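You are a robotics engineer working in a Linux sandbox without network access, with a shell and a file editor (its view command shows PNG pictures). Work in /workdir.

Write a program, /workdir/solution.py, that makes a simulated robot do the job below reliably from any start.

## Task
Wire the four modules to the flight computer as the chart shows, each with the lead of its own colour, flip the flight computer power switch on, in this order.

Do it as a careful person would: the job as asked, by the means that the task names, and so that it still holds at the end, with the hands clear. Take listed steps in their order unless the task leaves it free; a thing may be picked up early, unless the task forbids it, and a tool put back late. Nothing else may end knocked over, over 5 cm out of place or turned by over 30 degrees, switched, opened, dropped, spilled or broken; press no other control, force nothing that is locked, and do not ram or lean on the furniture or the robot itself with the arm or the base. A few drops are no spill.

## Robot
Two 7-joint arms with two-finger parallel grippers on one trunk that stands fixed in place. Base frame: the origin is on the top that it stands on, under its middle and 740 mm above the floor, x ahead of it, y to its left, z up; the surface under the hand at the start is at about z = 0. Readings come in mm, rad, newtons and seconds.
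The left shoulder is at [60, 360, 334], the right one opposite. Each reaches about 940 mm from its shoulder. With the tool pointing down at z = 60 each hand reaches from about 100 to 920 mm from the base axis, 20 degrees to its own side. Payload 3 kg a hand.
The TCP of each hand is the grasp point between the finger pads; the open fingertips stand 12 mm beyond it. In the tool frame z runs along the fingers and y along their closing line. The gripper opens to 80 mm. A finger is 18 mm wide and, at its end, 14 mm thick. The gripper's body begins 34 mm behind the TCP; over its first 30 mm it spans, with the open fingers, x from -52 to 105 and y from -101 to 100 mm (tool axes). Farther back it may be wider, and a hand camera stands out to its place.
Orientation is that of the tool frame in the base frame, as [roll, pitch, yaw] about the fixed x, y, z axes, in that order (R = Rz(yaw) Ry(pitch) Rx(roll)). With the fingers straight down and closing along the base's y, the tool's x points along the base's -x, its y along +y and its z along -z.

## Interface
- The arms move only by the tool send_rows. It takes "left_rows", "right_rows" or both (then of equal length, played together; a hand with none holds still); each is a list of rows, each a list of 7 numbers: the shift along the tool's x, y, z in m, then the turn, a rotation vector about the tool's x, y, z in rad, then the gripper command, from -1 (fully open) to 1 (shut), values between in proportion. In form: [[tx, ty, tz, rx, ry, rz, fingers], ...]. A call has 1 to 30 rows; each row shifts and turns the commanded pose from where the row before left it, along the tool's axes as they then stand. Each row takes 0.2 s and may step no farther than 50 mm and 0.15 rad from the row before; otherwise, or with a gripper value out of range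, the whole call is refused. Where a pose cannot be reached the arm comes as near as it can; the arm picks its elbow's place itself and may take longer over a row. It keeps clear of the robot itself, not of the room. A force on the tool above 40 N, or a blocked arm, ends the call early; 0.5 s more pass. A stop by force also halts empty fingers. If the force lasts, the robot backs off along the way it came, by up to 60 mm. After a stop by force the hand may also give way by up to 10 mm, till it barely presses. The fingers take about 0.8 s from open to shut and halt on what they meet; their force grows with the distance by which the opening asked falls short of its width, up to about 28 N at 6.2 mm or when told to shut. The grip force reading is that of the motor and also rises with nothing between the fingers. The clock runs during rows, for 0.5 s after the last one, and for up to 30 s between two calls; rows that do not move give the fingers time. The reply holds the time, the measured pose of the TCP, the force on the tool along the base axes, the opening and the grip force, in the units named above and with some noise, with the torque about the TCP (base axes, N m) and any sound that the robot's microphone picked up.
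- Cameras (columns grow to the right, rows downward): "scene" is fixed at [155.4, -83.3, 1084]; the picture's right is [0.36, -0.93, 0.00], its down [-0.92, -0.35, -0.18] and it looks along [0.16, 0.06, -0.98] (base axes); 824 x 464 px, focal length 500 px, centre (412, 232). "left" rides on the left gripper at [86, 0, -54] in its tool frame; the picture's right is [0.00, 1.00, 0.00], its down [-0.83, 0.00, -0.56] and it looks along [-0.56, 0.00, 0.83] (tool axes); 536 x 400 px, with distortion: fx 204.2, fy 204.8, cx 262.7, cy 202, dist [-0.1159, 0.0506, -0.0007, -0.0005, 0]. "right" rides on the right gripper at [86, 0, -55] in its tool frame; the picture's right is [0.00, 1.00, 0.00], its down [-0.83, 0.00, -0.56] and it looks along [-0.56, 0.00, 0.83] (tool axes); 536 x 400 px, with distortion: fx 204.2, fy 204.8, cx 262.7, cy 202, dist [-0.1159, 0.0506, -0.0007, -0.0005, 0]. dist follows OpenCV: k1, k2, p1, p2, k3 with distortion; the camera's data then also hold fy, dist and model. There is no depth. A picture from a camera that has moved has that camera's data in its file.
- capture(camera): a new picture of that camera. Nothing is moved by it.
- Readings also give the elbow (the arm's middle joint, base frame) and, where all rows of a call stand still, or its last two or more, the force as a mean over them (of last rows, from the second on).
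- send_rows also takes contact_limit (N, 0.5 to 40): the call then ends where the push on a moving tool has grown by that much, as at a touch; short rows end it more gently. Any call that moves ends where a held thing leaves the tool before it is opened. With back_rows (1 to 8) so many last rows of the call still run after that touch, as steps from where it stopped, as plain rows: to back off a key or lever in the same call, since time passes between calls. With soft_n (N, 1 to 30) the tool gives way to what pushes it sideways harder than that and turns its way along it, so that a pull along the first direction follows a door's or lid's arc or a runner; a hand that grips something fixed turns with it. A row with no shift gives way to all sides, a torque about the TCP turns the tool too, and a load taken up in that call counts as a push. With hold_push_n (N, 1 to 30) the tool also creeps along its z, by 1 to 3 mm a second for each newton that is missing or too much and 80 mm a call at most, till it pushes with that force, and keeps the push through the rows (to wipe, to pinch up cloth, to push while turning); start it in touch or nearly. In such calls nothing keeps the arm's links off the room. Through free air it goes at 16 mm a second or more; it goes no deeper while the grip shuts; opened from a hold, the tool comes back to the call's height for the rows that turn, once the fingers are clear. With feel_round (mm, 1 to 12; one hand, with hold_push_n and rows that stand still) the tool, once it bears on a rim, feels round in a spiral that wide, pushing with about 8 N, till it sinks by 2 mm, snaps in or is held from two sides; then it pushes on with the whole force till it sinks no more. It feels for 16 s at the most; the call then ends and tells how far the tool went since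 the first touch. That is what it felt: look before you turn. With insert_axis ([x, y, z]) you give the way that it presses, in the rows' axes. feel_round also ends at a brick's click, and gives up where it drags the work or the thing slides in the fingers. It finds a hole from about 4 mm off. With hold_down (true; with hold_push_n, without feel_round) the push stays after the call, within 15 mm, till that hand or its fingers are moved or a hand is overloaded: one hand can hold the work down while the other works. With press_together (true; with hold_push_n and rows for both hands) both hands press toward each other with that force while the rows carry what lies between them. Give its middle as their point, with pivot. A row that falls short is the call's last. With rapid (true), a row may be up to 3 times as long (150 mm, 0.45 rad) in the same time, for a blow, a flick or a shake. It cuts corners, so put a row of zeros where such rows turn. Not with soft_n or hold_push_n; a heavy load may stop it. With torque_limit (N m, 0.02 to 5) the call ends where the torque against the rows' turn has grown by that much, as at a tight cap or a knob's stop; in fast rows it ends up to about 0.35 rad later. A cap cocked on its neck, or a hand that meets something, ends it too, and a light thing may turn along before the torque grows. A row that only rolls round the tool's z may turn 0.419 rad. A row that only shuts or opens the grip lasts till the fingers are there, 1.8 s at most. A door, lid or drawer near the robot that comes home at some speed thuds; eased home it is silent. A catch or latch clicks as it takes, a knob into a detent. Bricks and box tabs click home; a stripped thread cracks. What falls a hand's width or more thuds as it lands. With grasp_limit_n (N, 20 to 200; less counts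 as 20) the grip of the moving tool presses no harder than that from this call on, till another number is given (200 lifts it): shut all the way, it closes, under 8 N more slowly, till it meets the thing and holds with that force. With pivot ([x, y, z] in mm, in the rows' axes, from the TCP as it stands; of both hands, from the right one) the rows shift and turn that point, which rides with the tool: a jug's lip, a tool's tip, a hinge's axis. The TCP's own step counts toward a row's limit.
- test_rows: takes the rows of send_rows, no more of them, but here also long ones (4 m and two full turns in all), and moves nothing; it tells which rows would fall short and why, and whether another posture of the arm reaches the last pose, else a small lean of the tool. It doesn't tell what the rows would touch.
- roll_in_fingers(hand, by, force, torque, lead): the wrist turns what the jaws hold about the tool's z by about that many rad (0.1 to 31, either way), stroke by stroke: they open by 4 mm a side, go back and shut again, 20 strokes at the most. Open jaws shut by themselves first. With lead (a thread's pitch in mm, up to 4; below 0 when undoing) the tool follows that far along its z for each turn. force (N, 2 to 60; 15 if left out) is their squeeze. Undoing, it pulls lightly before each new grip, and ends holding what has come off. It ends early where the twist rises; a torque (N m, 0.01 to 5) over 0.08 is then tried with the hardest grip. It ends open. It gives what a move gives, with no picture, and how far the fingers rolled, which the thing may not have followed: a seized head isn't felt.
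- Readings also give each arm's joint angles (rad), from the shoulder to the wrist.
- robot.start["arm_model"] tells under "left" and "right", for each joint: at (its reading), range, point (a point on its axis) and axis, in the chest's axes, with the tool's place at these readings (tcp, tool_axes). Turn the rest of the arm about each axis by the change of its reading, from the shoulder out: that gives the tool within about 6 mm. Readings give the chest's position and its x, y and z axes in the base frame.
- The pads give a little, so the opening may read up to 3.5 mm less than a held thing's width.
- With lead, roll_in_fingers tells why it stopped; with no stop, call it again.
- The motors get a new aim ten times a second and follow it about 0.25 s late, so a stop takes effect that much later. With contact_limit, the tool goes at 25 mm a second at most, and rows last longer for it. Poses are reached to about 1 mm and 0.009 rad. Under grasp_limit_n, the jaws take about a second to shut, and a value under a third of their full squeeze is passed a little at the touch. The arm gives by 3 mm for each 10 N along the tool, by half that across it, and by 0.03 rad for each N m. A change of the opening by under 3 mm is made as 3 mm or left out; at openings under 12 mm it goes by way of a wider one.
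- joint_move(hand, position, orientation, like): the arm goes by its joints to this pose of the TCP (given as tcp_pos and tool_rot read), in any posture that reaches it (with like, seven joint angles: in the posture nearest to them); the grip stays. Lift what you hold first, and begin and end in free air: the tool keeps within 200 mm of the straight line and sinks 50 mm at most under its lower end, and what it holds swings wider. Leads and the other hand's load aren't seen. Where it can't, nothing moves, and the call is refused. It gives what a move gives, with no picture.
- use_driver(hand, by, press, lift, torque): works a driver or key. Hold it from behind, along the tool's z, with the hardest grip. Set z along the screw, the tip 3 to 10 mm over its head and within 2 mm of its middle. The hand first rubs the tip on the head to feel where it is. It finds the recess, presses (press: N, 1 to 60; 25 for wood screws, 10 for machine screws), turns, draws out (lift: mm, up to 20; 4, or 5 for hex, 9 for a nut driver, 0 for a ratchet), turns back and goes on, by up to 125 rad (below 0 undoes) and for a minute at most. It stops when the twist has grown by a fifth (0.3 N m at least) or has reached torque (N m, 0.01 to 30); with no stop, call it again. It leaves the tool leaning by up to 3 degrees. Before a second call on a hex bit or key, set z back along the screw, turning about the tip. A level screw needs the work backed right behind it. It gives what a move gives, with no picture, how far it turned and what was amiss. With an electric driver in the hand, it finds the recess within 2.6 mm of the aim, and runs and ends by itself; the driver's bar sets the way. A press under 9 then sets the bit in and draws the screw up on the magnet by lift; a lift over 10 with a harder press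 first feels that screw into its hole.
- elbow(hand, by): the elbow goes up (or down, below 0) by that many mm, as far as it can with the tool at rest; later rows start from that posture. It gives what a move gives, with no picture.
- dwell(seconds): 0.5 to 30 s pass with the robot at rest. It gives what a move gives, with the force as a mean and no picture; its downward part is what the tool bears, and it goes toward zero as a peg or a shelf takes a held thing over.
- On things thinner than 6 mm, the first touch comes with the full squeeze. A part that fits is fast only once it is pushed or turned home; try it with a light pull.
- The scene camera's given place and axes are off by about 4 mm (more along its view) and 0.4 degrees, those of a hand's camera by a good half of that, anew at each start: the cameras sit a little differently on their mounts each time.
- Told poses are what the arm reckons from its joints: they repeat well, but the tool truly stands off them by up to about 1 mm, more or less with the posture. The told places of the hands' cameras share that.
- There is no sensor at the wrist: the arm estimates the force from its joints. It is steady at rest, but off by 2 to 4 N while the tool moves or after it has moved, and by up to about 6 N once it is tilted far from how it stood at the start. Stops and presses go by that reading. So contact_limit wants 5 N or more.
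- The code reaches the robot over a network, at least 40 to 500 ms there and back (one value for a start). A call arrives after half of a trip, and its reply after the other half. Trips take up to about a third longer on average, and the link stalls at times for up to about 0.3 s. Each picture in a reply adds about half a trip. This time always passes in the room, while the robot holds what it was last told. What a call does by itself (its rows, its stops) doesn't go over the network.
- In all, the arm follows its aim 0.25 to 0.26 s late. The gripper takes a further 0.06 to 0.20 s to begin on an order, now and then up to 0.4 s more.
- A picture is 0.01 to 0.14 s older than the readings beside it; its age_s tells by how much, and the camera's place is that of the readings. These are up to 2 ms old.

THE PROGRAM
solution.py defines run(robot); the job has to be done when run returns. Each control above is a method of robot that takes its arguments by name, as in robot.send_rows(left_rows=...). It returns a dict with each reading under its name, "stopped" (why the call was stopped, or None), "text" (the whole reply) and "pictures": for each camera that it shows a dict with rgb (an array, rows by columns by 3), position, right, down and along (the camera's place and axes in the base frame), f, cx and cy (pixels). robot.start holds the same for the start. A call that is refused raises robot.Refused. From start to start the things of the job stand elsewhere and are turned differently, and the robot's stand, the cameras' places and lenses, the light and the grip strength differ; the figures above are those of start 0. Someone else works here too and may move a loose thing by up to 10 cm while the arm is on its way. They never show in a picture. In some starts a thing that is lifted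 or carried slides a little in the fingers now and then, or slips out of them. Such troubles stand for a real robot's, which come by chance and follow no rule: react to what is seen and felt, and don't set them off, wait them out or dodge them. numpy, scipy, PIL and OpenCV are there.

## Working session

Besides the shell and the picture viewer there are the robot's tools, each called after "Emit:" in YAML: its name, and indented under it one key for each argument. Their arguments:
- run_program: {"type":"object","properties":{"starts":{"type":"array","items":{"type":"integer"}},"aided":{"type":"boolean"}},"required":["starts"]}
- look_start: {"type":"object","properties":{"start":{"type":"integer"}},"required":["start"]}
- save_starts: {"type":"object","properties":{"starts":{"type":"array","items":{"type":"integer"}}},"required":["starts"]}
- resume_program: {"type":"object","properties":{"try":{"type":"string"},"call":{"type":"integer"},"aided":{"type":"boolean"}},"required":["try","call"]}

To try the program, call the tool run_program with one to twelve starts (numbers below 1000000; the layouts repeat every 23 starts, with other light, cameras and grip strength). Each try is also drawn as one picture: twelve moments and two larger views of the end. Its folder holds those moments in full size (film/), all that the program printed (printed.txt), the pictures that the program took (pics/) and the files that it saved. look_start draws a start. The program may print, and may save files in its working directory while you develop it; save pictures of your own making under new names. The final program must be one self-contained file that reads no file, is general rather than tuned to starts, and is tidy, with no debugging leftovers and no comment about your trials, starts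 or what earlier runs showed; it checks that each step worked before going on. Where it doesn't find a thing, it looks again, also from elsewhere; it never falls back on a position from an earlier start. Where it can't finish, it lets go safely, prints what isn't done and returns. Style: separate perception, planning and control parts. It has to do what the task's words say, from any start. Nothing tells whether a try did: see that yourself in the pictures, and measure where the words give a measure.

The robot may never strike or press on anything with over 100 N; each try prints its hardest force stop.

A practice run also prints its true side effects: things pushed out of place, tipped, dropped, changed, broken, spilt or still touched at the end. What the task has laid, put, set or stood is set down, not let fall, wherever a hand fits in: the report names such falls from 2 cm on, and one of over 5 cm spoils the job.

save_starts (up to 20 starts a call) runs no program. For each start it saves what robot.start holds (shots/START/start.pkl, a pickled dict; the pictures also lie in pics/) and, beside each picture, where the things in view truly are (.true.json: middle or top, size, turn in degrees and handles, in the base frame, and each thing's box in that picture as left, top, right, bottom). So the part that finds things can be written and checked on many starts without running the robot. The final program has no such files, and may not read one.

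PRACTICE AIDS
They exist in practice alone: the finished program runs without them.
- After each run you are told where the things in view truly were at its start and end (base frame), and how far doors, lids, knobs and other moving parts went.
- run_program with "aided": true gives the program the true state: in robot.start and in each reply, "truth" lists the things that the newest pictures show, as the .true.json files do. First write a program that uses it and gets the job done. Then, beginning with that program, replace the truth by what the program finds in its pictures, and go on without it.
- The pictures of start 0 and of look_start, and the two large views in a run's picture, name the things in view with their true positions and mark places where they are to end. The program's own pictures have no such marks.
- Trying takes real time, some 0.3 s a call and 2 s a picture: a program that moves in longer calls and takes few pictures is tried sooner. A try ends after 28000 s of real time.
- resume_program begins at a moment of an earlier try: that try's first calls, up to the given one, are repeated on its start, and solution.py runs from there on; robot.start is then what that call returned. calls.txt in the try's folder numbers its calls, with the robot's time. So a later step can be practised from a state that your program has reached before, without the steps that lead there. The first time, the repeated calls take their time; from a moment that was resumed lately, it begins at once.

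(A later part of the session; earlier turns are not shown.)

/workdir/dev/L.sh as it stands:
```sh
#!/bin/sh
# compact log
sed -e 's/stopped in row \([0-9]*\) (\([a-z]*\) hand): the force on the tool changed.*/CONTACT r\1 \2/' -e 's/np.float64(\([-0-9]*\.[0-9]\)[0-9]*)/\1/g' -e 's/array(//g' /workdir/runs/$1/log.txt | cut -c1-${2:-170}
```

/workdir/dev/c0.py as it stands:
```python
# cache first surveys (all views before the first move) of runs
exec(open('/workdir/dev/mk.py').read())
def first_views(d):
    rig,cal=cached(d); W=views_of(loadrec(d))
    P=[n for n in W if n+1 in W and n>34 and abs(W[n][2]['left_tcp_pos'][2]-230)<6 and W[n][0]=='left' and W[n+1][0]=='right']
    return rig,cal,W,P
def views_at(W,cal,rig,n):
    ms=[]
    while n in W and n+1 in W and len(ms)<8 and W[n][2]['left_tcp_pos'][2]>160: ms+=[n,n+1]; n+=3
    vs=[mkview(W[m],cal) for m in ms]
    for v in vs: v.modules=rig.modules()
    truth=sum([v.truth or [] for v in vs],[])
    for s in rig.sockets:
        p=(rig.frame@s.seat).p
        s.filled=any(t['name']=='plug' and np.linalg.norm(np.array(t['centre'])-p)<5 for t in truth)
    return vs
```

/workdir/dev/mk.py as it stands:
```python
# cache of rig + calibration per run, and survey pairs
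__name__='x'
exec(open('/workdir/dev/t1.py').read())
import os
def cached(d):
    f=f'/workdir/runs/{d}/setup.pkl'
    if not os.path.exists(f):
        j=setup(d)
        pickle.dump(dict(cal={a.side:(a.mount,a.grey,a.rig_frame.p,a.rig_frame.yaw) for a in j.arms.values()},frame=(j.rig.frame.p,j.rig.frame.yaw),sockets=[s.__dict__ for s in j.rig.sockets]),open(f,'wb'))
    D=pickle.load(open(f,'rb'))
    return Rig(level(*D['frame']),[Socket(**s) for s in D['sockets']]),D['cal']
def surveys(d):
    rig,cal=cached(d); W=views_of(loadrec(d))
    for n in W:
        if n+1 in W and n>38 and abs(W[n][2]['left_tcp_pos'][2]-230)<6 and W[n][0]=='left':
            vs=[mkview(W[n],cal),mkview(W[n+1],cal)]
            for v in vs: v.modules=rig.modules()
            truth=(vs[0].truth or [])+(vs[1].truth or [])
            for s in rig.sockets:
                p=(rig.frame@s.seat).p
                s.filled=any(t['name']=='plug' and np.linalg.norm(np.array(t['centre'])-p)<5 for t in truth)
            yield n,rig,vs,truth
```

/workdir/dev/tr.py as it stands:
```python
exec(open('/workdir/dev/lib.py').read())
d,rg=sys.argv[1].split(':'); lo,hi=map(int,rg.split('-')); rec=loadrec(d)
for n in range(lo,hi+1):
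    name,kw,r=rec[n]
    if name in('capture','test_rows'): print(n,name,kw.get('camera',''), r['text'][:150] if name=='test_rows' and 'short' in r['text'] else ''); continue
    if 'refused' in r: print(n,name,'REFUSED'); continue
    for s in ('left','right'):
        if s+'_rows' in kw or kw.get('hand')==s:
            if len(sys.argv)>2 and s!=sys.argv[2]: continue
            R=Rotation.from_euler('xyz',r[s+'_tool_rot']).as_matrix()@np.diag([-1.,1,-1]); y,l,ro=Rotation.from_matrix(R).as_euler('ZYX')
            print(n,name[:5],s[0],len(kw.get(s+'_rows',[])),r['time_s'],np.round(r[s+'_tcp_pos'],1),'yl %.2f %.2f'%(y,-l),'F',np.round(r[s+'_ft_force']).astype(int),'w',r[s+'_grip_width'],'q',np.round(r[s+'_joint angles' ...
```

```bash
cd /workdir && cat dev/t2.py dev/c2.py | head -80; python3 dev/t2.py 025_start53:42,64,88,111,135,152,179,203,228,288,314,341
```

```text
exec(open('/workdir/dev/c2.py').read())
def show(m):
    return f"{m.colour[0]} {m.cost:.0f}{'LR'[m.sign<0]} {m.start.p[:2].round().astype(int).tolist()}/{np.degrees(m.start.yaw):.0f} "+((f"{m.socket.name if m.socket else m.spot.p[:2].round().tolist()} {m.grip.back:.0f}/{m.grip.lean}") if isinstance(m,Carry) else f"drag {m.end.p[:2].round().tolist()}")
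ims=[]
for it in sys.argv[1:]:
    d,ns=it.split(':'); rig,cal,W,P=first_views(d)
    for k in map(int,ns.split(',')):
        n=P[k] if k<30 else max(p for p in P if p<=k)
        vs=views_at(W,cal,rig,n); T=TableMap(vs,rig.solids(),(30,565),(-650,650))
        L={c:T.lead(c,rig.seats(c)) for c in rig.unwired()}; L={c:l for c,l in L.items() if l}
        t=time.time(); ms=plan_moves(T,rig,L,[]); lay=Layout(rig,L)
        print(d,n,'%.1fs'%(time.time()-t),len(ms),{c[0]:round(float(lay.mess(c,l,l.knots[None])[0])) for c,l in L.items()},' | '.join(show(m) for m in ms[:4]))
        im=draw(T,L,rig); seen=set()
        for j,m in enumerate(ms):
            key=(m.colour,int(np.linalg.norm(L[m.colour].line[0]-m.start.p[:2])<np.linalg.norm(L[m.colour].line[-1]-m.start.p[:2])))
            if key in seen or len(seen)>3: continue
            seen.add(key); e=m.end.p if isinstance(m,Drag) else m.tools[-1].p
            cv2.arrowedLine(im,tuple(T.cells(m.start.p).astype(int).tolist()),tuple(T.cells(e).astype(int).tolist()),(255,0,255) if j==0 else (90,90,90),2 if j==0 else 1,tipLength=0.08)
        ims.append(lab(crop(im,T,rig,560),f'{d[4:]} #{n}'))
save(grid(ims,2))
exec(open('/workdir/dev/c0.py').read())
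COL={'red':(230,0,0),'yellow':(220,170,0),'green':(0,150,0),'blue':(0,60,230)}
def draw(T,L,rig):
    im=np.where(T.source[...,None]>=0,225,120)*np.ones(3)
    for c,m in T.masks.items(): im[m]=0.5*np.array(COL[c])+110
    im=np.ascontiguousarray(im.astype(np.uint8))
    for c,l in L.items():
        if l is None: continue
        cv2.polylines(im,[T.cells(l.line).round().astype(np.int32)],False,tuple(0.6*np.array(COL[c])),1)
        for p in l.plugs:
            if p: cv2.polylines(im,[T.cells(p.pose(np.array([[-14,-10,0],[-14,10,0],[14,10,0],[26,0,0],[14,-10,0]]))).round().astype(np.int32)],True,(255,0,255) if p.on_side else (0,0,0),1)
        for o,m in L.items():
            if o!=c and m:
                for q in l.cable[l.lies_under(m)]: cv2.circle(im,tuple(T.cells(q).round().astype(int).tolist()),5,COL[o],1)
    return im
def crop(im,T,rig,half=470):
    j=int((rig.frame.p[1]+650)/1.5); return im[20:330,max(j-int(half/1.5),0):j+int(half/1.5)][::-1,::-1]
if len(sys.argv)>1 and 'c2' in sys.argv[0]:
    ims=[]
    for it in sys.argv[1:]:
        d,ns=it.split(':'); rig,cal,W,P=first_views(d)
        for k in map(int,ns.split(',')):
            n=P[k] if k<30 else max(p for p in P if p<=k)
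            vs=views_at(W,cal,rig,n); T=TableMap(vs,rig.solids(),(30,565),(-650,650)); t=time.time()
            L={c:T.lead(c,rig.seats(c)) for c in COLOURS}
            ims.append(lab(crop(draw(T,L,rig),T,rig),f'{d[4:]} #{n} %.1fs '%(time.time()-t)+' '.join(f"{c[0]}{len(l.cable)*5}{'' if l.whole else '!'}" if l else c[0]+'-' for c,l in L.items())))
    save(grid(ims,3))
025_start53 40 2.9s 80 {'r': 436, 'b': 1940, 'y': 391, 'g': 2132} y -147L [387, -178]/-6 [290.0, -226.0] 8/0 | y -139L [387, -178]/-6 [290.0, -226.0] 8/-0.28 | y -139L [387, -178]/-6 [290.0, -226.0] 8/0.28 | y -133R [387, -178]/-6 [315.0, -226.0] 8/-0.28
025_start53 62 2.4s 72 {'r': 434, 'b': 1939, 'y': 13, 'g': 2135} r -90R [331, 87]/-2 [289.0, -51.0] 8/0 | r -87L [331, 87]/-2 [289.0, -51.0] 8/0 | r -81R [331, 87]/-2 [289.0, -51.0] 8/0.28 | r -81R [331, 87]/-2 [289.0, -51.0] 8/-0.28
025_start53 86 2.3s 57 {'r': 216, 'b': 1945, 'y': 12, 'g': 1868} g -296L [387, 191]/30 [364.0, 49.0] 8/0.28 | g -293R [387, 191]/30 [364.0, 49.0] 8/0.28 | g -16L [371, 309]/21 [364.0, 349.0] 8/-0.28 | g 39L [371, 309]/21 [364.0, 349.0] 8/0
025_start53 109 3.1s 75 {'r': 216, 'b': 1318, 'y': 14, 'g': 1303} b 368R [353, 101]/-33 drag [285.0, -109.0] | b 373L [353, 101]/-33 drag [285.0, -109.0] | b 339R [340, 109]/-31 drag [270.0, -100.0] | b 343R [327, 116]/-28 drag [257.0, -93.0]
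025_start53 132 2.5s 66 {'r': 283, 'b': 887, 'y': 41, 'g': 1105} b -658L [368, -104]/-43 [365.0, -251.0] 8/0.28 | b -414R [368, -104]/-43 [390.0, -251.0] 8/0.28 | g -22L [366, 48]/-17 [364.0, 149.0] 8/0 | g -14R [366, 48]/-17 [364.0, 149.0] 8/0
025_start53 150 2.5s 66 {'r': 277, 'b': 896, 'y': 32, 'g': 1105} b -654L [368, -104]/-43 [365.0, -251.0] 8/0.28 | b -396R [368, -104]/-43 [390.0, -251.0] 8/0.28 | g -17L [366, 48]/-16 [364.0, 149.0] 8/0 | g -10R [366, 48]/-16 [364.0, 149.0] 8/0
025_start53 177 2.6s 64 {'r': 216, 'b': 327, 'y': 85, 'g': 1103} r -30R [336, 206]/22 [339.0, -1.0] 8/0 | r -22R [336, 206]/22 [339.0, -1.0] 8/0.28 | r -22R [336, 206]/22 [339.0, -1.0] 8/-0.28 | g -17L [366, 48]/-17 [364.0, 149.0] 8/0
025_start53 201 2.8s 58 {'r': 0, 'b': 315, 'y': 84, 'g': 795} g -192R [366, 48]/-14 [289.0, 224.0] 8/0 | g -184R [366, 48]/-14 [289.0, 224.0] 8/0.28 | g -184R [366, 48]/-14 [289.0, 224.0] 8/-0.28 | g -180L [366, 48]/-14 [314.0, 249.0] 8/-0.28
025_start53 226 2.6s 50 {'r': 0, 'b': 319, 'y': 83, 'g': 295} r 18L [339, -1]/-26 the red module 8/0.28 | r 118L [339, -1]/-26 [386.0, 542.0] 8/-0.28 | r 134L [339, -1]/-26 [386.0, 542.0] 8/0 | r 189L [304, 17]/-26 drag [328.0, 49.0]
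025_start53 280 2.2s 48 {'r': 816, 'b': 129, 'y': 85, 'g': 1159} g -73R [288, 223]/-1 [314.0, 274.0] 8/0 | g -64R [288, 223]/-1 [314.0, 274.0] 8/0.28 | g -64R [288, 223]/-1 [314.0, 274.0] 8/-0.28 | b -12L [277, -155]/-116 [240.0, -126.0] 8/0
025_start53 312 2.3s 40 {'b': 109, 'y': 83, 'g': 269} b 9L [277, -155]/-116 [240.0, -126.0] 8/0 | b 17L [277, -155]/-116 [240.0, -126.0] 8/-0.28 | b 17L [277, -155]/-116 [240.0, -126.0] 8/0.28 | g 86L [357, 334]/81 [389.0, 574.0] 8/0.28
025_start53 312 2.3s 40 {'b': 109, 'y': 83, 'g': 269} b 9L [277, -155]/-116 [240.0, -126.0] 8/0 | b 17L [277, -155]/-116 [240.0, -126.0] 8/-0.28 | b 17L [277, -155]/-116 [240.0, -126.0] 8/0.28 | g 86L [357, 334]/81 [389.0, 574.0] 8/0.28
```

View /workdir/v/a.png

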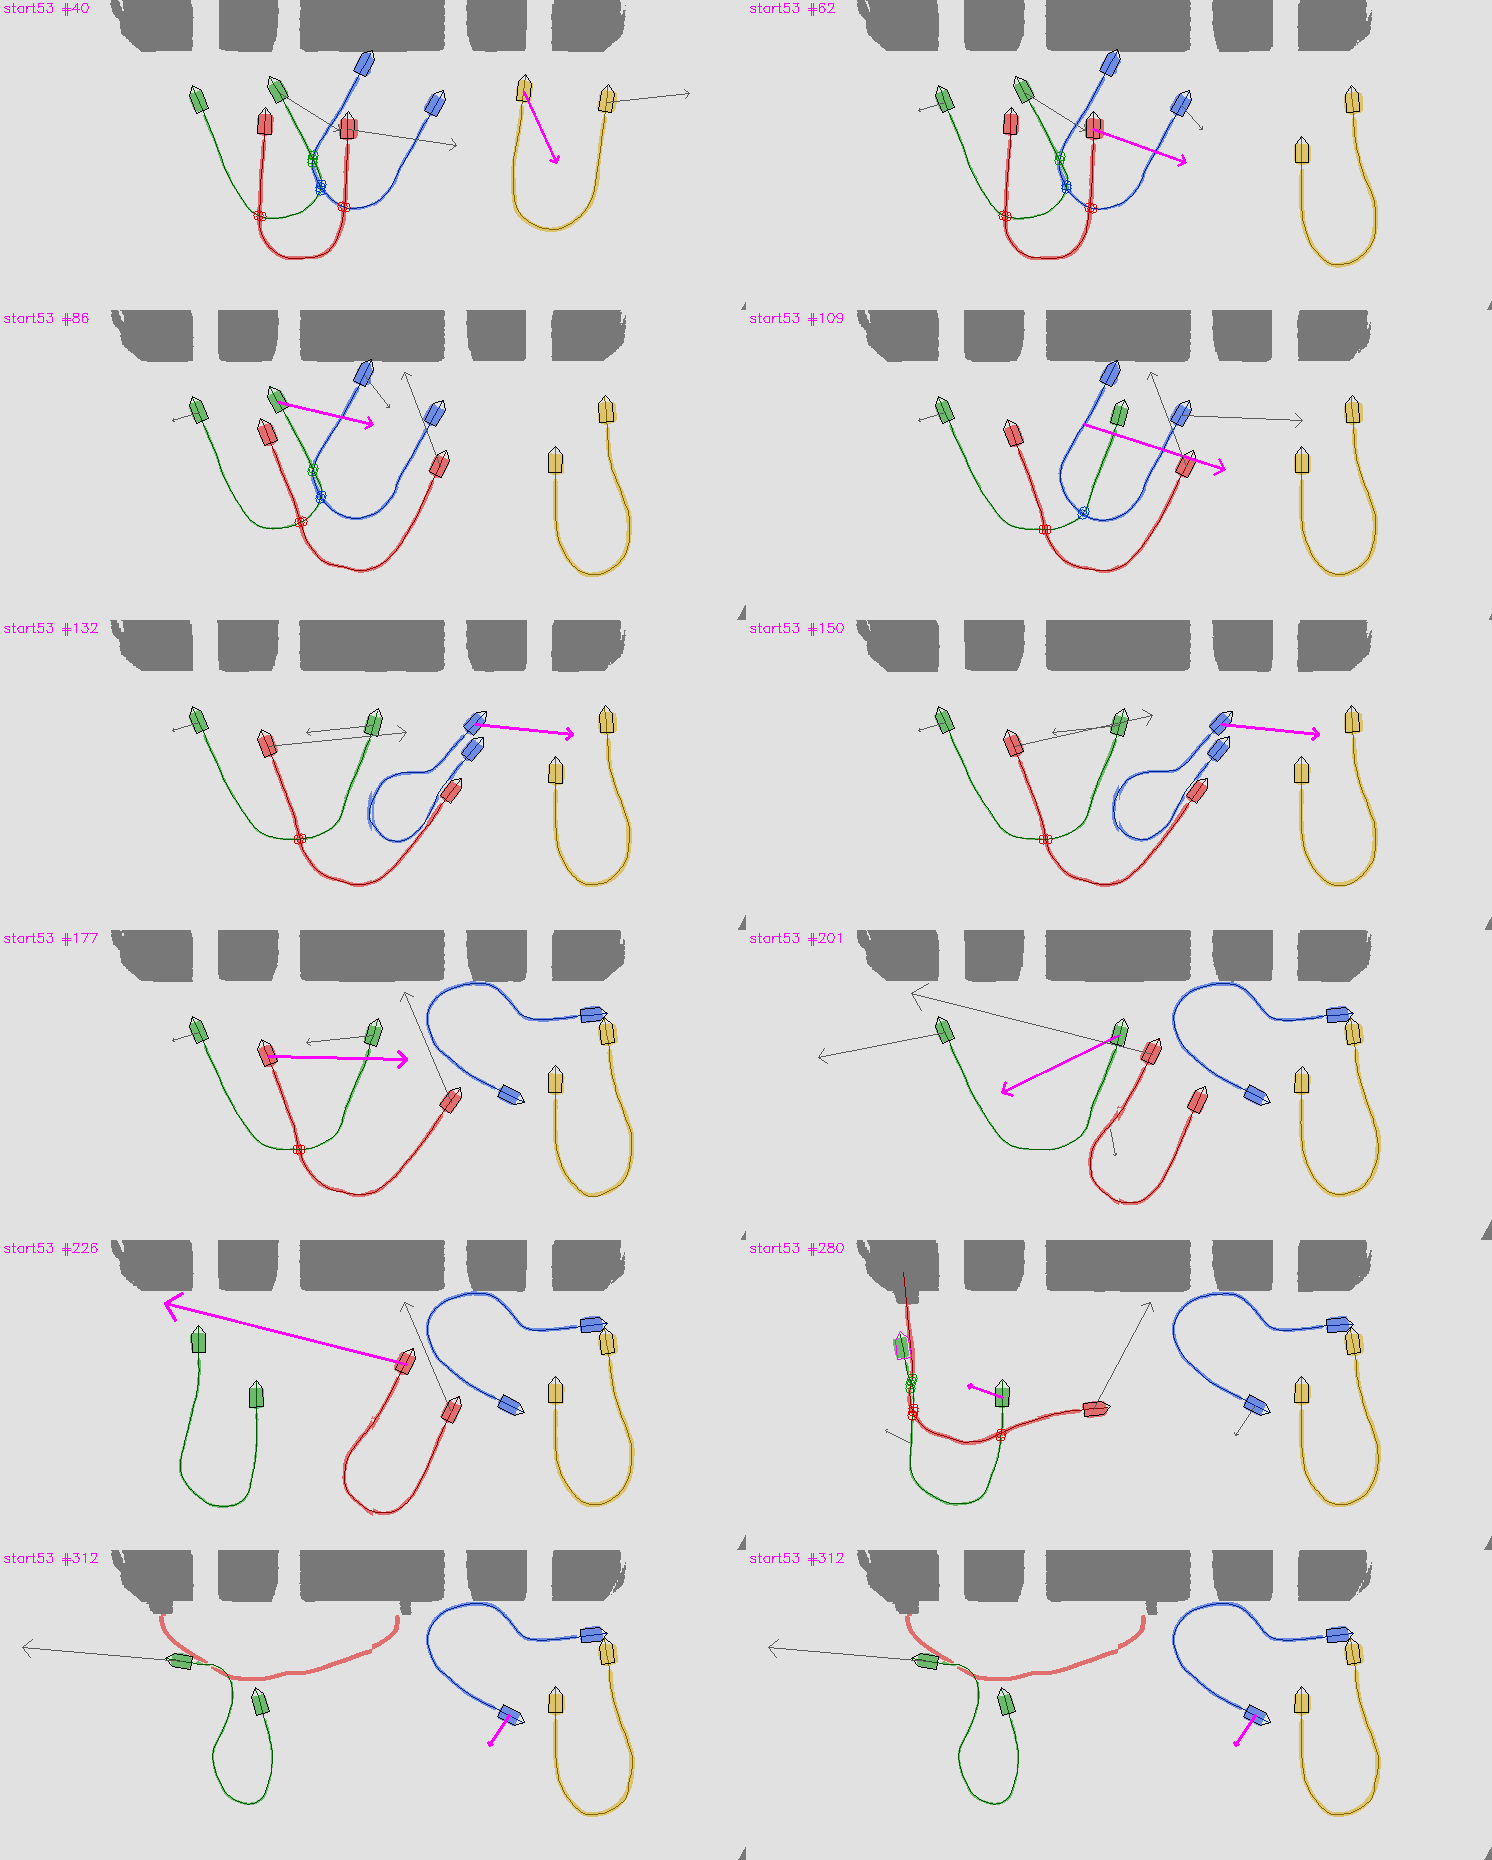

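```bash
cd /workdir && cat dev/pics.py dev/c0.py; grep -n "capture" runs/025_start53/calls.txt | sed -n '60,100p' | awk '{printf "%s ",$1}' | sed 's/[0-9]*://g'; sed -n '/^#34[0-9] /p' runs/025_start53/log.txt | cut -c1-200; python3 dev/pics.py 025_start53:313,328,338,339,340,343,346,347,389 -c 3 -s 1
```

```text
exec(open('/workdir/dev/lib.py').read())
import argparse
a=argparse.ArgumentParser(); a.add_argument('items',nargs='+'); a.add_argument('-c',type=int,default=3); a.add_argument('-s',type=float,default=1); a.add_argument('--crop'); a.add_argument('-g',type=float,default=1)
a=a.parse_args(); ims=[]
for it in a.items:
    d,ns=it.split(':'); W=views_of(loadrec(d))
    sel=[]
    for t in ns.split(','):
        if '-' in t: lo,hi=map(int,t.split('-')); sel+=[n for n in W if lo<=n<=hi]
        else: sel.append(max(n for n in W if n<=int(t)))
    for n in sel:
        im=unpack(W[n][1])['pictures'][W[n][0]]['rgb']
        if a.crop: l,t,r,b=map(int,a.crop.split(',')); im=im[t:b,l:r]
        im=cv2.resize(im[::-1,::-1],None,fx=a.s,fy=a.s,interpolation=cv2.INTER_CUBIC if a.s>1 else cv2.INTER_AREA)
        ims.append(lab(255*(im/255.)**a.g,f'{d[4:]} #{n} {W[n][0]}'))
save(grid(ims,a.c))
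# cache first surveys (all views before the first move) of runs
exec(open('/workdir/dev/mk.py').read())
def first_views(d):
    rig,cal=cached(d); W=views_of(loadrec(d))
    P=[n for n in W if n+1 in W and n>34 and abs(W[n][2]['left_tcp_pos'][2]-230)<6 and W[n][0]=='left' and W[n+1][0]=='right']
    return rig,cal,W,P
def views_at(W,cal,rig,n):
    ms=[]
    while n in W and n+1 in W and len(ms)<8 and W[n][2]['left_tcp_pos'][2]>160: ms+=[n,n+1]; n+=3
    vs=[mkview(W[m],cal) for m in ms]
    for v in vs: v.modules=rig.modules()
    truth=sum([v.truth or [] for v in vs],[])
    for s in rig.sockets:
        p=(rig.frame@s.seat).p
        s.filled=any(t['name']=='plug' and np.linalg.norm(np.array(t['centre'])-p)<5 for t in truth)
    return vs
202 204 205 209 211 226 227 229 230 234 236 245 256 257 259 260 264 266 280 281 283 284 294 296 301 312 313 315 316 320 322 330 342 343 345 346 349 350 352 353 355 #343 sits red [440. 360.  23.] [ 0.63 -1.01 -0.07] 1.18 1.0
#343 sits red [440.   1.  23.] [1.03 0.59 0.18] -0.85 1.0
#343 sits blue [440.  65.  23.] [ 0.16 -0.65  0.17] -1.76 0.72
#346 lead blue (435, np.True_, [None, ([389.0, -167.0], -86, 1.0, False)])
#346 lead yellow (425, np.True_, [([294.0, -226.0], -1, 1.0, False), ([368.0, -303.0], 7, 1.0, False)])
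#346 lead green (425, np.True_, [([293.0, 217.0], 17, 1.0, False), ([358.0, 334.0], 81, 0.84, False)])
#347 SETBACK the blue lead is out of reach
```

View /workdir/v/a.png

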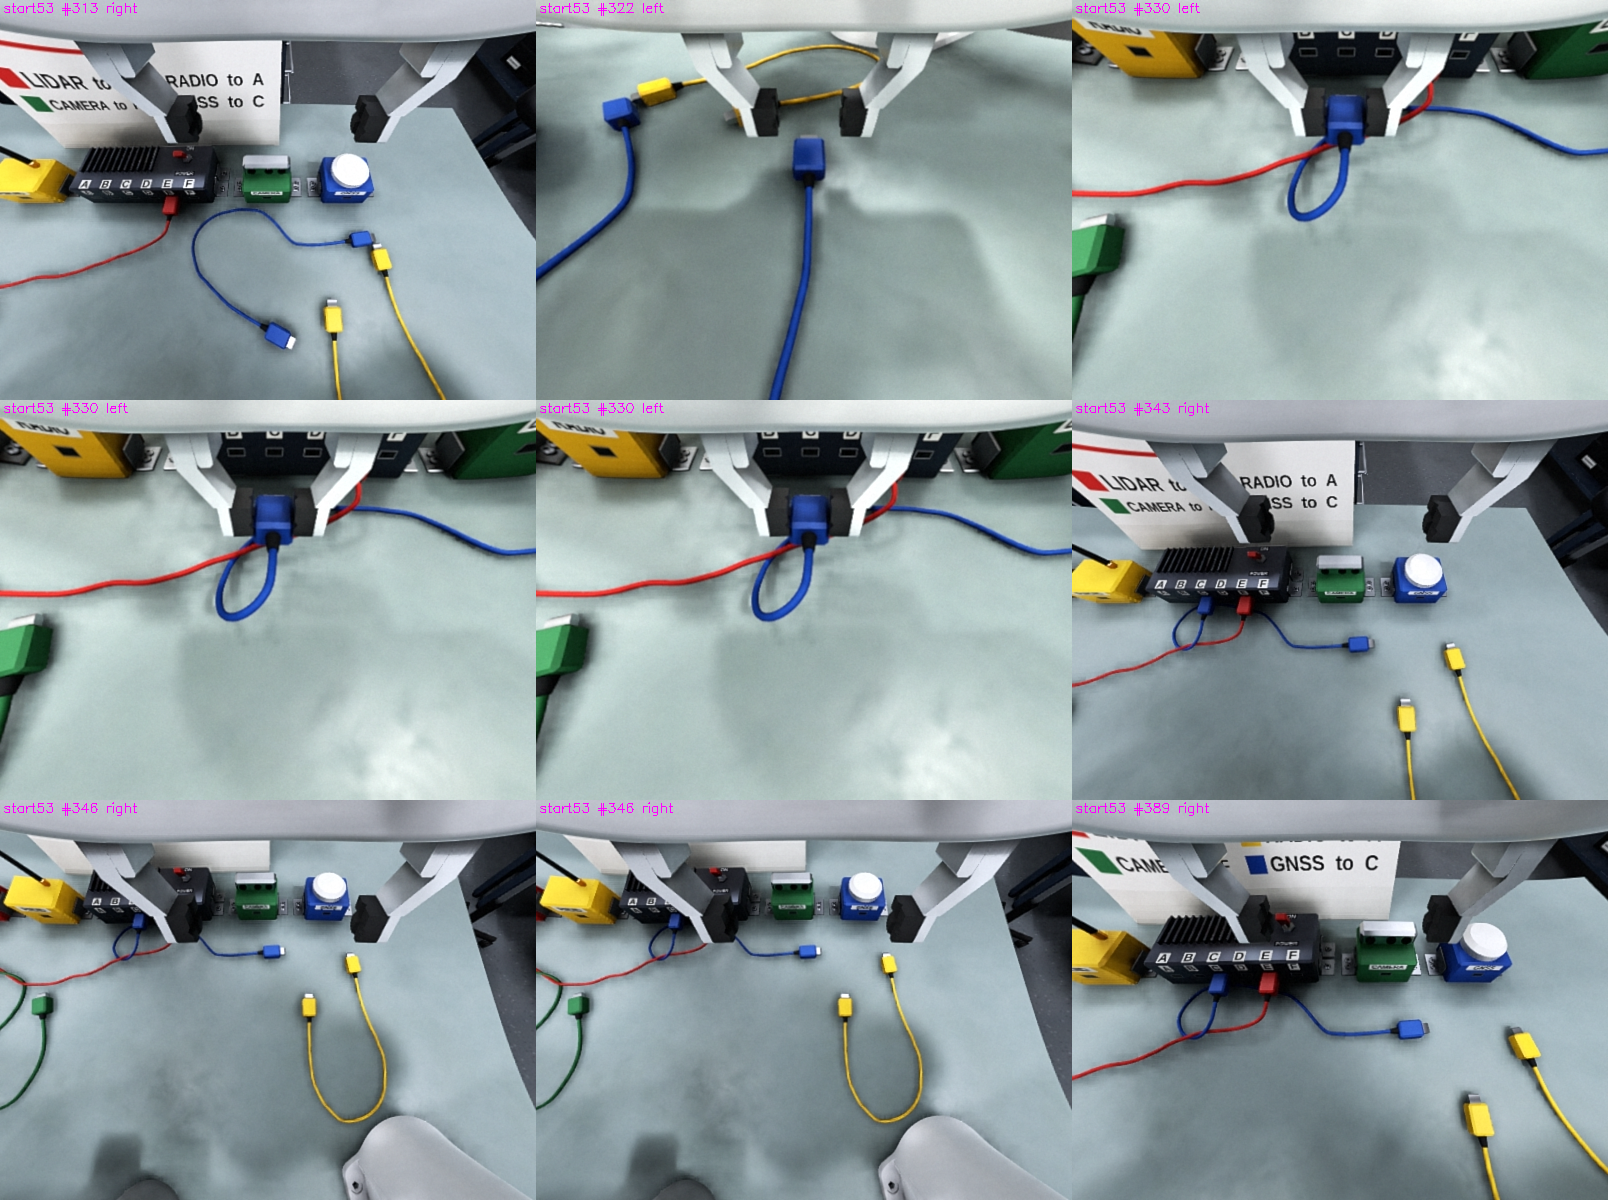

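```bash
cd /workdir && python3 dev/t2.py 025_start53:343,475,540,575,600,628,660,690 && cp v/a.png v/b.png
```

```text
025_start53 342 0.6s 1 {'b': 215, 'y': 14, 'g': 270} g 83L [358, 334]/81 [389.0, 574.0] 8/0.28
025_start53 470 0.6s 1 {'b': 219, 'y': 17, 'g': 272} g 81L [358, 334]/81 [389.0, 574.0] 8/0.28
025_start53 534 0.5s 0 {'b': 248, 'g': 58} 
025_start53 567 1.1s 16 {'b': 218, 'g': 80} g 293R [313, 262]/6 drag [268.0, 223.0] | g 306R [298, 262]/-4 drag [248.0, 229.0] | g 314R [283, 264]/-12 drag [242.0, 221.0] | g 325R [269, 269]/-20 drag [238.0, 217.0]
025_start53 596 0.2s 0 {'b': 340, 'g': 106} 
025_start53 626 0.7s 6 {'b': 245, 'g': 387} g -201L [350, -128]/-30 [265.0, -176.0] 8/0 | g -193L [350, -128]/-30 [265.0, -176.0] 8/-0.28 | g -193L [350, -128]/-30 [265.0, -176.0] 8/0.28 | g -187R [350, -128]/-30 [265.0, -151.0] 8/-0.28
025_start53 653 0.3s 0 {'b': 448, 'g': 974} 
025_start53 683 0.2s 0 {'b': 469, 'g': 1117} 
```

View /workdir/v/b.png

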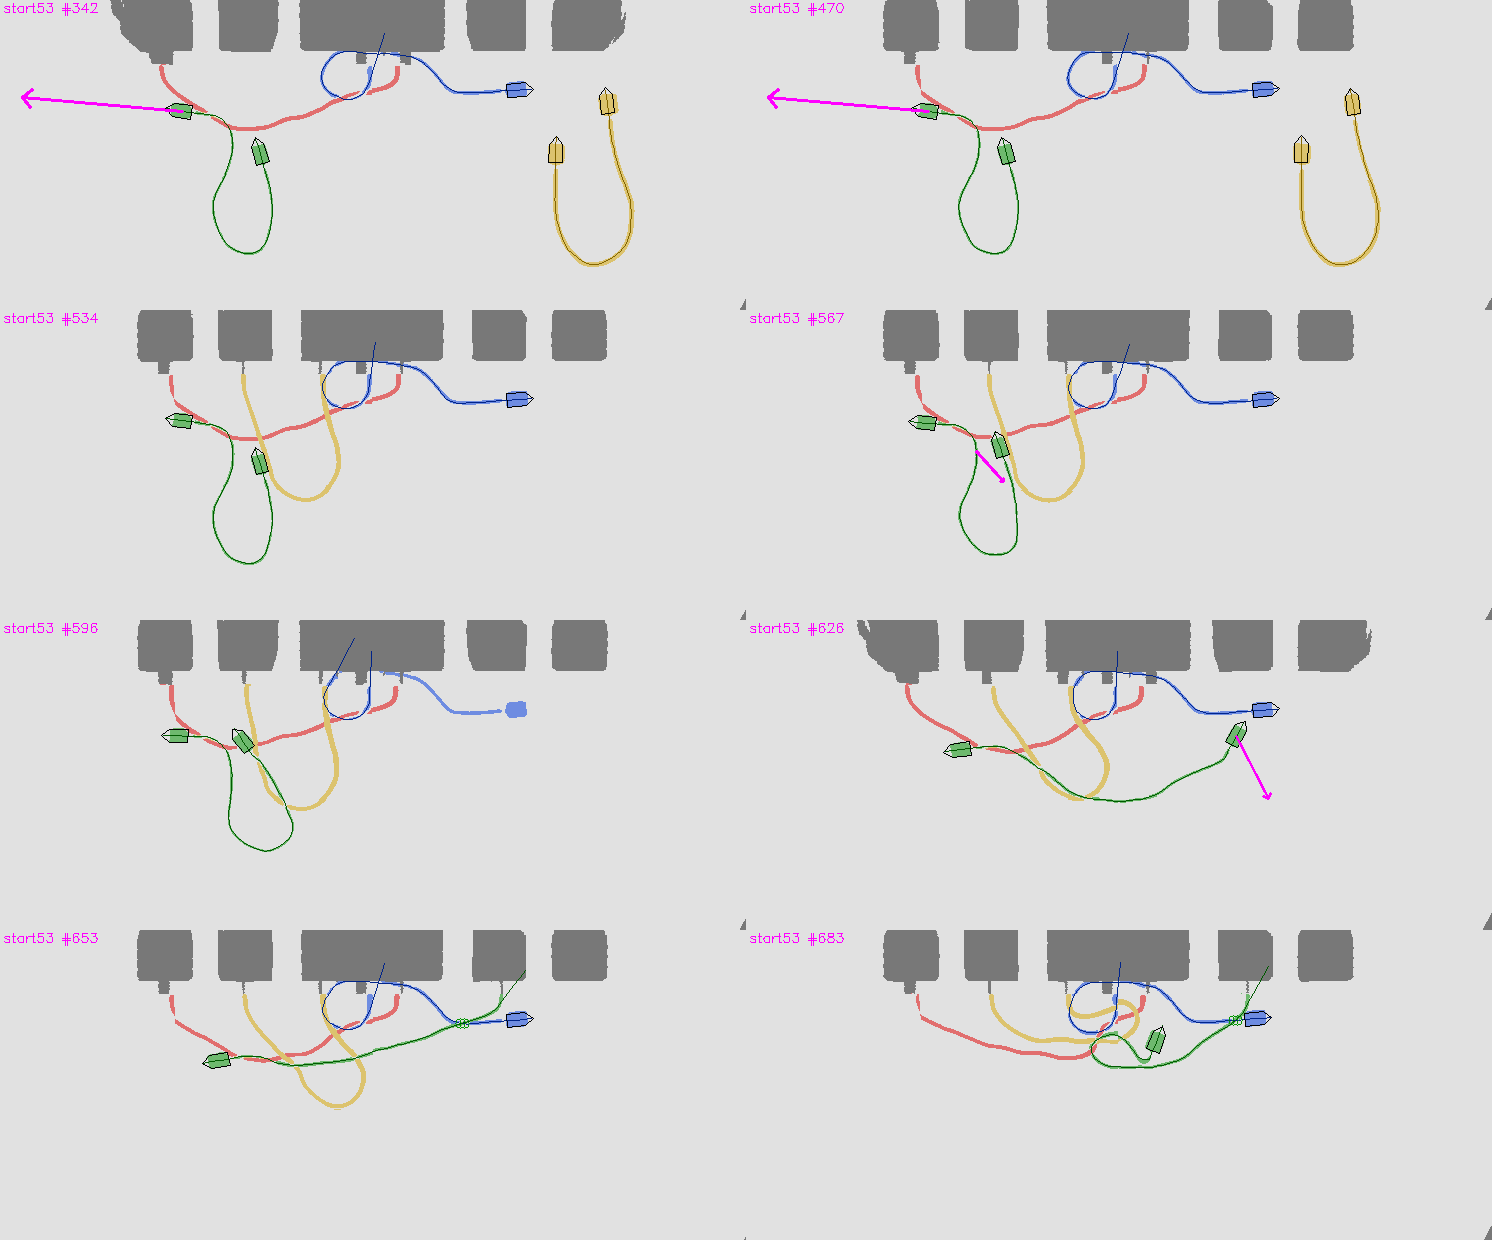

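```bash
cd /workdir && grep -c "is out of reach\|was not found" runs/0{19,20,21,22,25}_*/log.txt | grep -v ":0"; for r in 76 57 80 47 48 49 39; do echo "== $r"; dev/S.sh 025_start$r 40 | sed 's/\( t!\)\{3,\}/ t!!!/g' | grep -E "SB|<|\|f|\|r|held|straight| c[0-9]" | cut -c1-200; done
```

```text
runs/019_start10/log.txt:36
runs/019_start11/log.txt:34
runs/019_start14/log.txt:23
runs/019_start6/log.txt:2
runs/019_start9/log.txt:7
runs/021_start21/log.txt:5
runs/022_start30/log.txt:17
runs/025_start53/log.txt:11
== 76
#147 gL -231 [364 38] -22 [364 125]  |SB#149 plug does not lie free where it 
#159 gL -127 [364 39] -23 [389 150]  |SB#161 plug does not lie free where it 
#299 gL -149 [360 75] -29 [189 50]  |SB#301 plug does not lie free where it 
#311 gR -142 [360 75] -29 [189 100]  |SB#313 plug does not lie free where it 
#517 gR 0 [387 -71] -3 F boot |pOK <#565 heard: click> |#573 END 2405
== 57
#614 gR 0 [384 -109] -1 F boot |pOK <#666 heard: click> |#674 END 2806
== 80
#337 g! bR 34 [359 -469] -31 blue-m 0 c351 |p[-4.3 -0.3 -1.6] |f[-4.1 -1.2 -2 ] |r[-3.2 -0.6 -1.3] |rOK
#548 gR 0 [371 -76] -2 F boot |pOK <#598 heard: click> |#606 END 2656
== 47
#458 gR 0 [357 -136] -2 F boot |pOK <#510 heard: click> |#518 END 2257
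== 48
#441 gR 0 [371 -79] -1 F boot |pOK <#492 heard: click> |#500 END 2149
== 49
#324 yL 4 [353 -216] -77 A 0.14 <#333 heard: pop> |pOK
#443 gR 0 [259 157] 89 F boot |pOK <#495 heard: click> |#503 END 2442
== 39
#344 yL 0 [349 -198] -72 A 0 <#356 heard: pop> |pOK
#434 gL 79 [399 352]  green-m 0 |held [0.4 0 -0.2] [-0 0.1 -0 ] 0.4 19.2 c449 |p[-2.9 0.2 -0.8] |fOK
#462 gR 0 [266 144] 78 F boot |pOK c497 |#497 straighten yellow-m 8.0 19.0 [0.31 0.26 -0.47] <#525 heard: click> |#533 END 2383
```

```bash
cd /workdir && dev/S.sh 025_start49 40 | cut -c1-150 | tail -14; dev/S.sh 025_start39 40 | cut -c1-150 | tail -16; python3 dev/c2.py 025_start49:262,290,320,350,380,410 025_start39:255,285,312,340,372,402 025_start60:322,350,380,415,445,487
```

```text
#92 bs yR 307 [411 -392] 35 D [342 -433]
#114 bs gL 326 [360 345] -40 D [306 558]
#137 gR 18 [330 243] -61 [315 300] 
#164 rR 5 [311 -90] 29 E 0.14 |pOK
#191 rL 8 [248 18] 34 red-m 0.28 |pOK
#221 bL 329 [363 -259] 28 D [264 -272]
#244 bR 0 [375 -196] 26 blue-m 0 |pOK
#273 bL 0 [351 -122] 22 C 0 |pOK
#301 yR 187 [364 -340] 8 [387 176] -0.28
#324 yL 4 [353 -216] -77 A 0.14 <#333 heard: pop> |pOK
#358 bR 0 [390 -162] -7 blue-m 0 |pOK
#388 yL 8 [381 175] 27 yellow-m 0.28 |pOK
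#414 gR 95 [315 299] -23 green-m 0 |pOK
#443 gR 0 [259 157] 89 F boot |pOK <#495 heard: click> |#503 END 2442
#71 rR 208 [251 159] 16 D [236 101]
#94 gR 232 [377 284] -14 D [302 310]
#115 gL -73 [385 301] -12 [389 475] 
#138 gL 262 [364 178] -36 D [373 398]
#161 yL -55 [333 -210] 30 [315 -275] 
#184 gs rR 4 [340 54] 18 E 0.14 |pOK
#208 bL 211 [164 -50]  D [138 -104]
#231 gs rL 8 [310 115] 35 red-m 0.28 |pOK
#261 bL 0 [190 -104] -5 C 0 |pOK
#287 gs bR 27 [286 -139] -34 blue-m 0 |pOK
#314 yL 36 [320 -274] 2 yellow-m 0.28 |pOK
#344 yL 0 [349 -198] -72 A 0 <#356 heard: pop> |pOK
#381 gs bR 9 [386 -149] -28 blue-m 0.14 |pOK
#410 gs gL 227 [371 390] 12 D [359 352]
#434 gL 79 [399 352]  green-m 0 |held [0.4 0 -0.2] [-0 0.1 -0 ] 0.4 19.2 c449 |p[-2.9 0.2 -0.8] |fOK
#462 gR 0 [266 144] 78 F boot |pOK c497 |#497 straighten yellow-m 8.0 19.0 [0.31 0.26 -0.47] <#525 heard: click> |#533 END 2383
```

View /workdir/v/a.png

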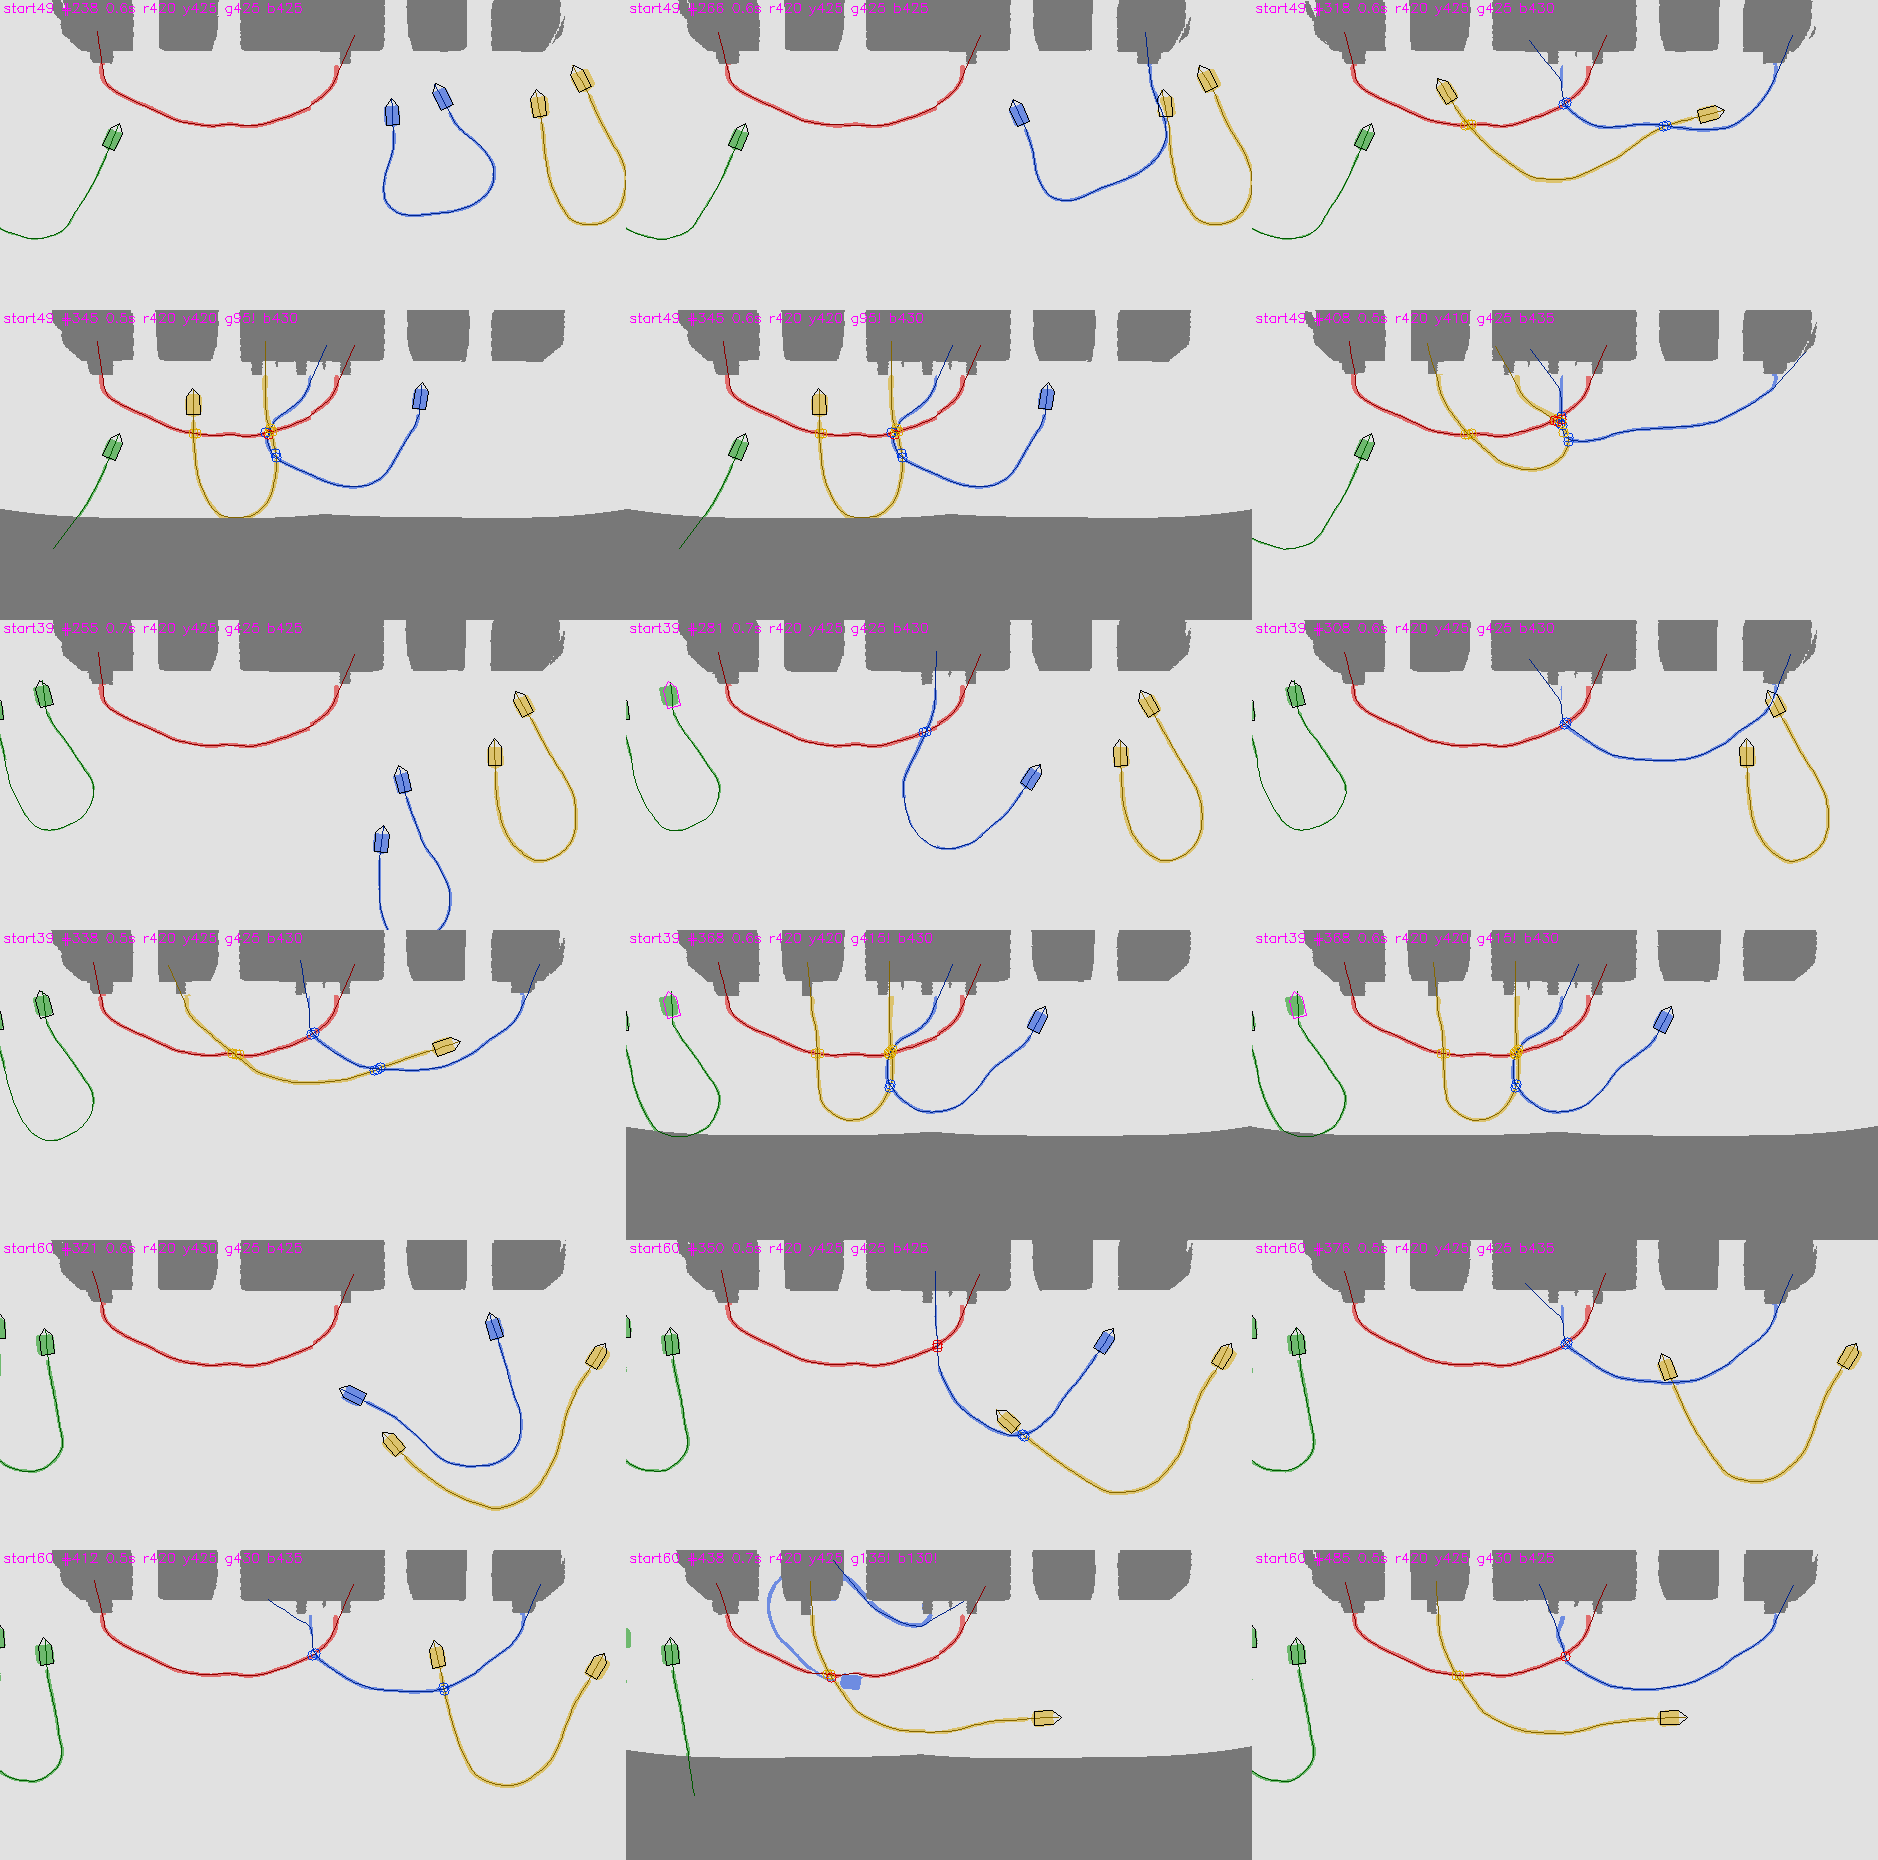

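```bash
cd /workdir && python3 dev/tr.py 025_start60:172-180 2>&1 | cut -c1-220 | head -30; grep -E "^#(17[0-9]|25[0-9]) " runs/025_start60/log.txt | cut -c1-150;  grep -E "^#(55[0-9]|58[0-9]) " runs/025_start53/log.txt | cut -c1-190; python3 dev/pics.py 025_start60:172,174,252,255,305,308 025_start53:550,553,583,585,608,618 -c 4 -s 1.5 --crop 110,60,420,330
```

```text
172 capture left 
173 send_ l 2 295.1 [250.2 -94.3  47.5] yl 0.20 -0.00 F [0 0 1] w 31.1 q [ 0.7  0.4  0.4  2.4 -0.4  0.4  1.7]   
174 capture left 
175 send_ l 1 297.0 [247.5 -95.1  30.2] yl 0.22 -0.00 F [0 0 2] w 31.1 q [ 0.8  0.5  0.3  2.4 -0.5  0.3  1.7]   
176 send_ l 1 297.9 [248.6 -94.6  30.4] yl 0.22 -0.00 F [ 0 -1  1] w 31.1 q [ 0.8  0.5  0.3  2.4 -0.5  0.3  1.7]   
177 send_ l 5 299.6 [248.6 -94.2  16.8] yl 0.22 -0.00 F [0 0 1] w 31.1 q [ 0.8  0.5  0.3  2.4 -0.5  0.3  1.8]   
178 send_ l 1 300.7 [248.4 -94.3  17. ] yl 0.22 0.01 F [ 0 -1  0] w 21.4 q [ 0.8  0.5  0.3  2.4 -0.5  0.3  1.8]   
179 send_ l 1 301.6 [248.8 -94.3  17.1] yl 0.22 -0.01 F [ 0 -1  0] w 21.4 q [ 0.8  0.5  0.3  2.4 -0.5  0.3  1.7]   
180 send_ l 1 302.5 [248.8 -94.3  18. ] yl 0.22 -0.01 F [ 0 -1  0] w 21.4 q [ 0.8  0.5  0.3  2.4 -0.5  0.3  1.7]   
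#170 MOVE yellow left -150 [254. -91.] 18 [240. -50.] 8.0 0
#174 pick [256.26 -92.78   8.32] [ 0.69  0.22 12.39] 0.57 False
#178 SETBACK the fingers did not close on the lead alone
#252 pick [258.6  -93.9    8.47] [ 0.51 -0.4  12.56] 0.57 False
#259 SETBACK the fingers did not close on the lead alone
#551 pick [294.96 219.16   5.31] [-0.22  2.13 16.96] 0.82 False
#559   . send_rows 924.8 stopped in row 1 (right hand): the force on the tool passed its limit at 40 N (the readings are from after the stop); the commanded pose is now the measured one
#559 SETBACK the fingers did not close on the lead alone
#584 pick [319.47 227.91   5.83] [ 0.02  2.02 19.13] 0.83 False
#588 SETBACK the fingers did not close on the lead alone
```

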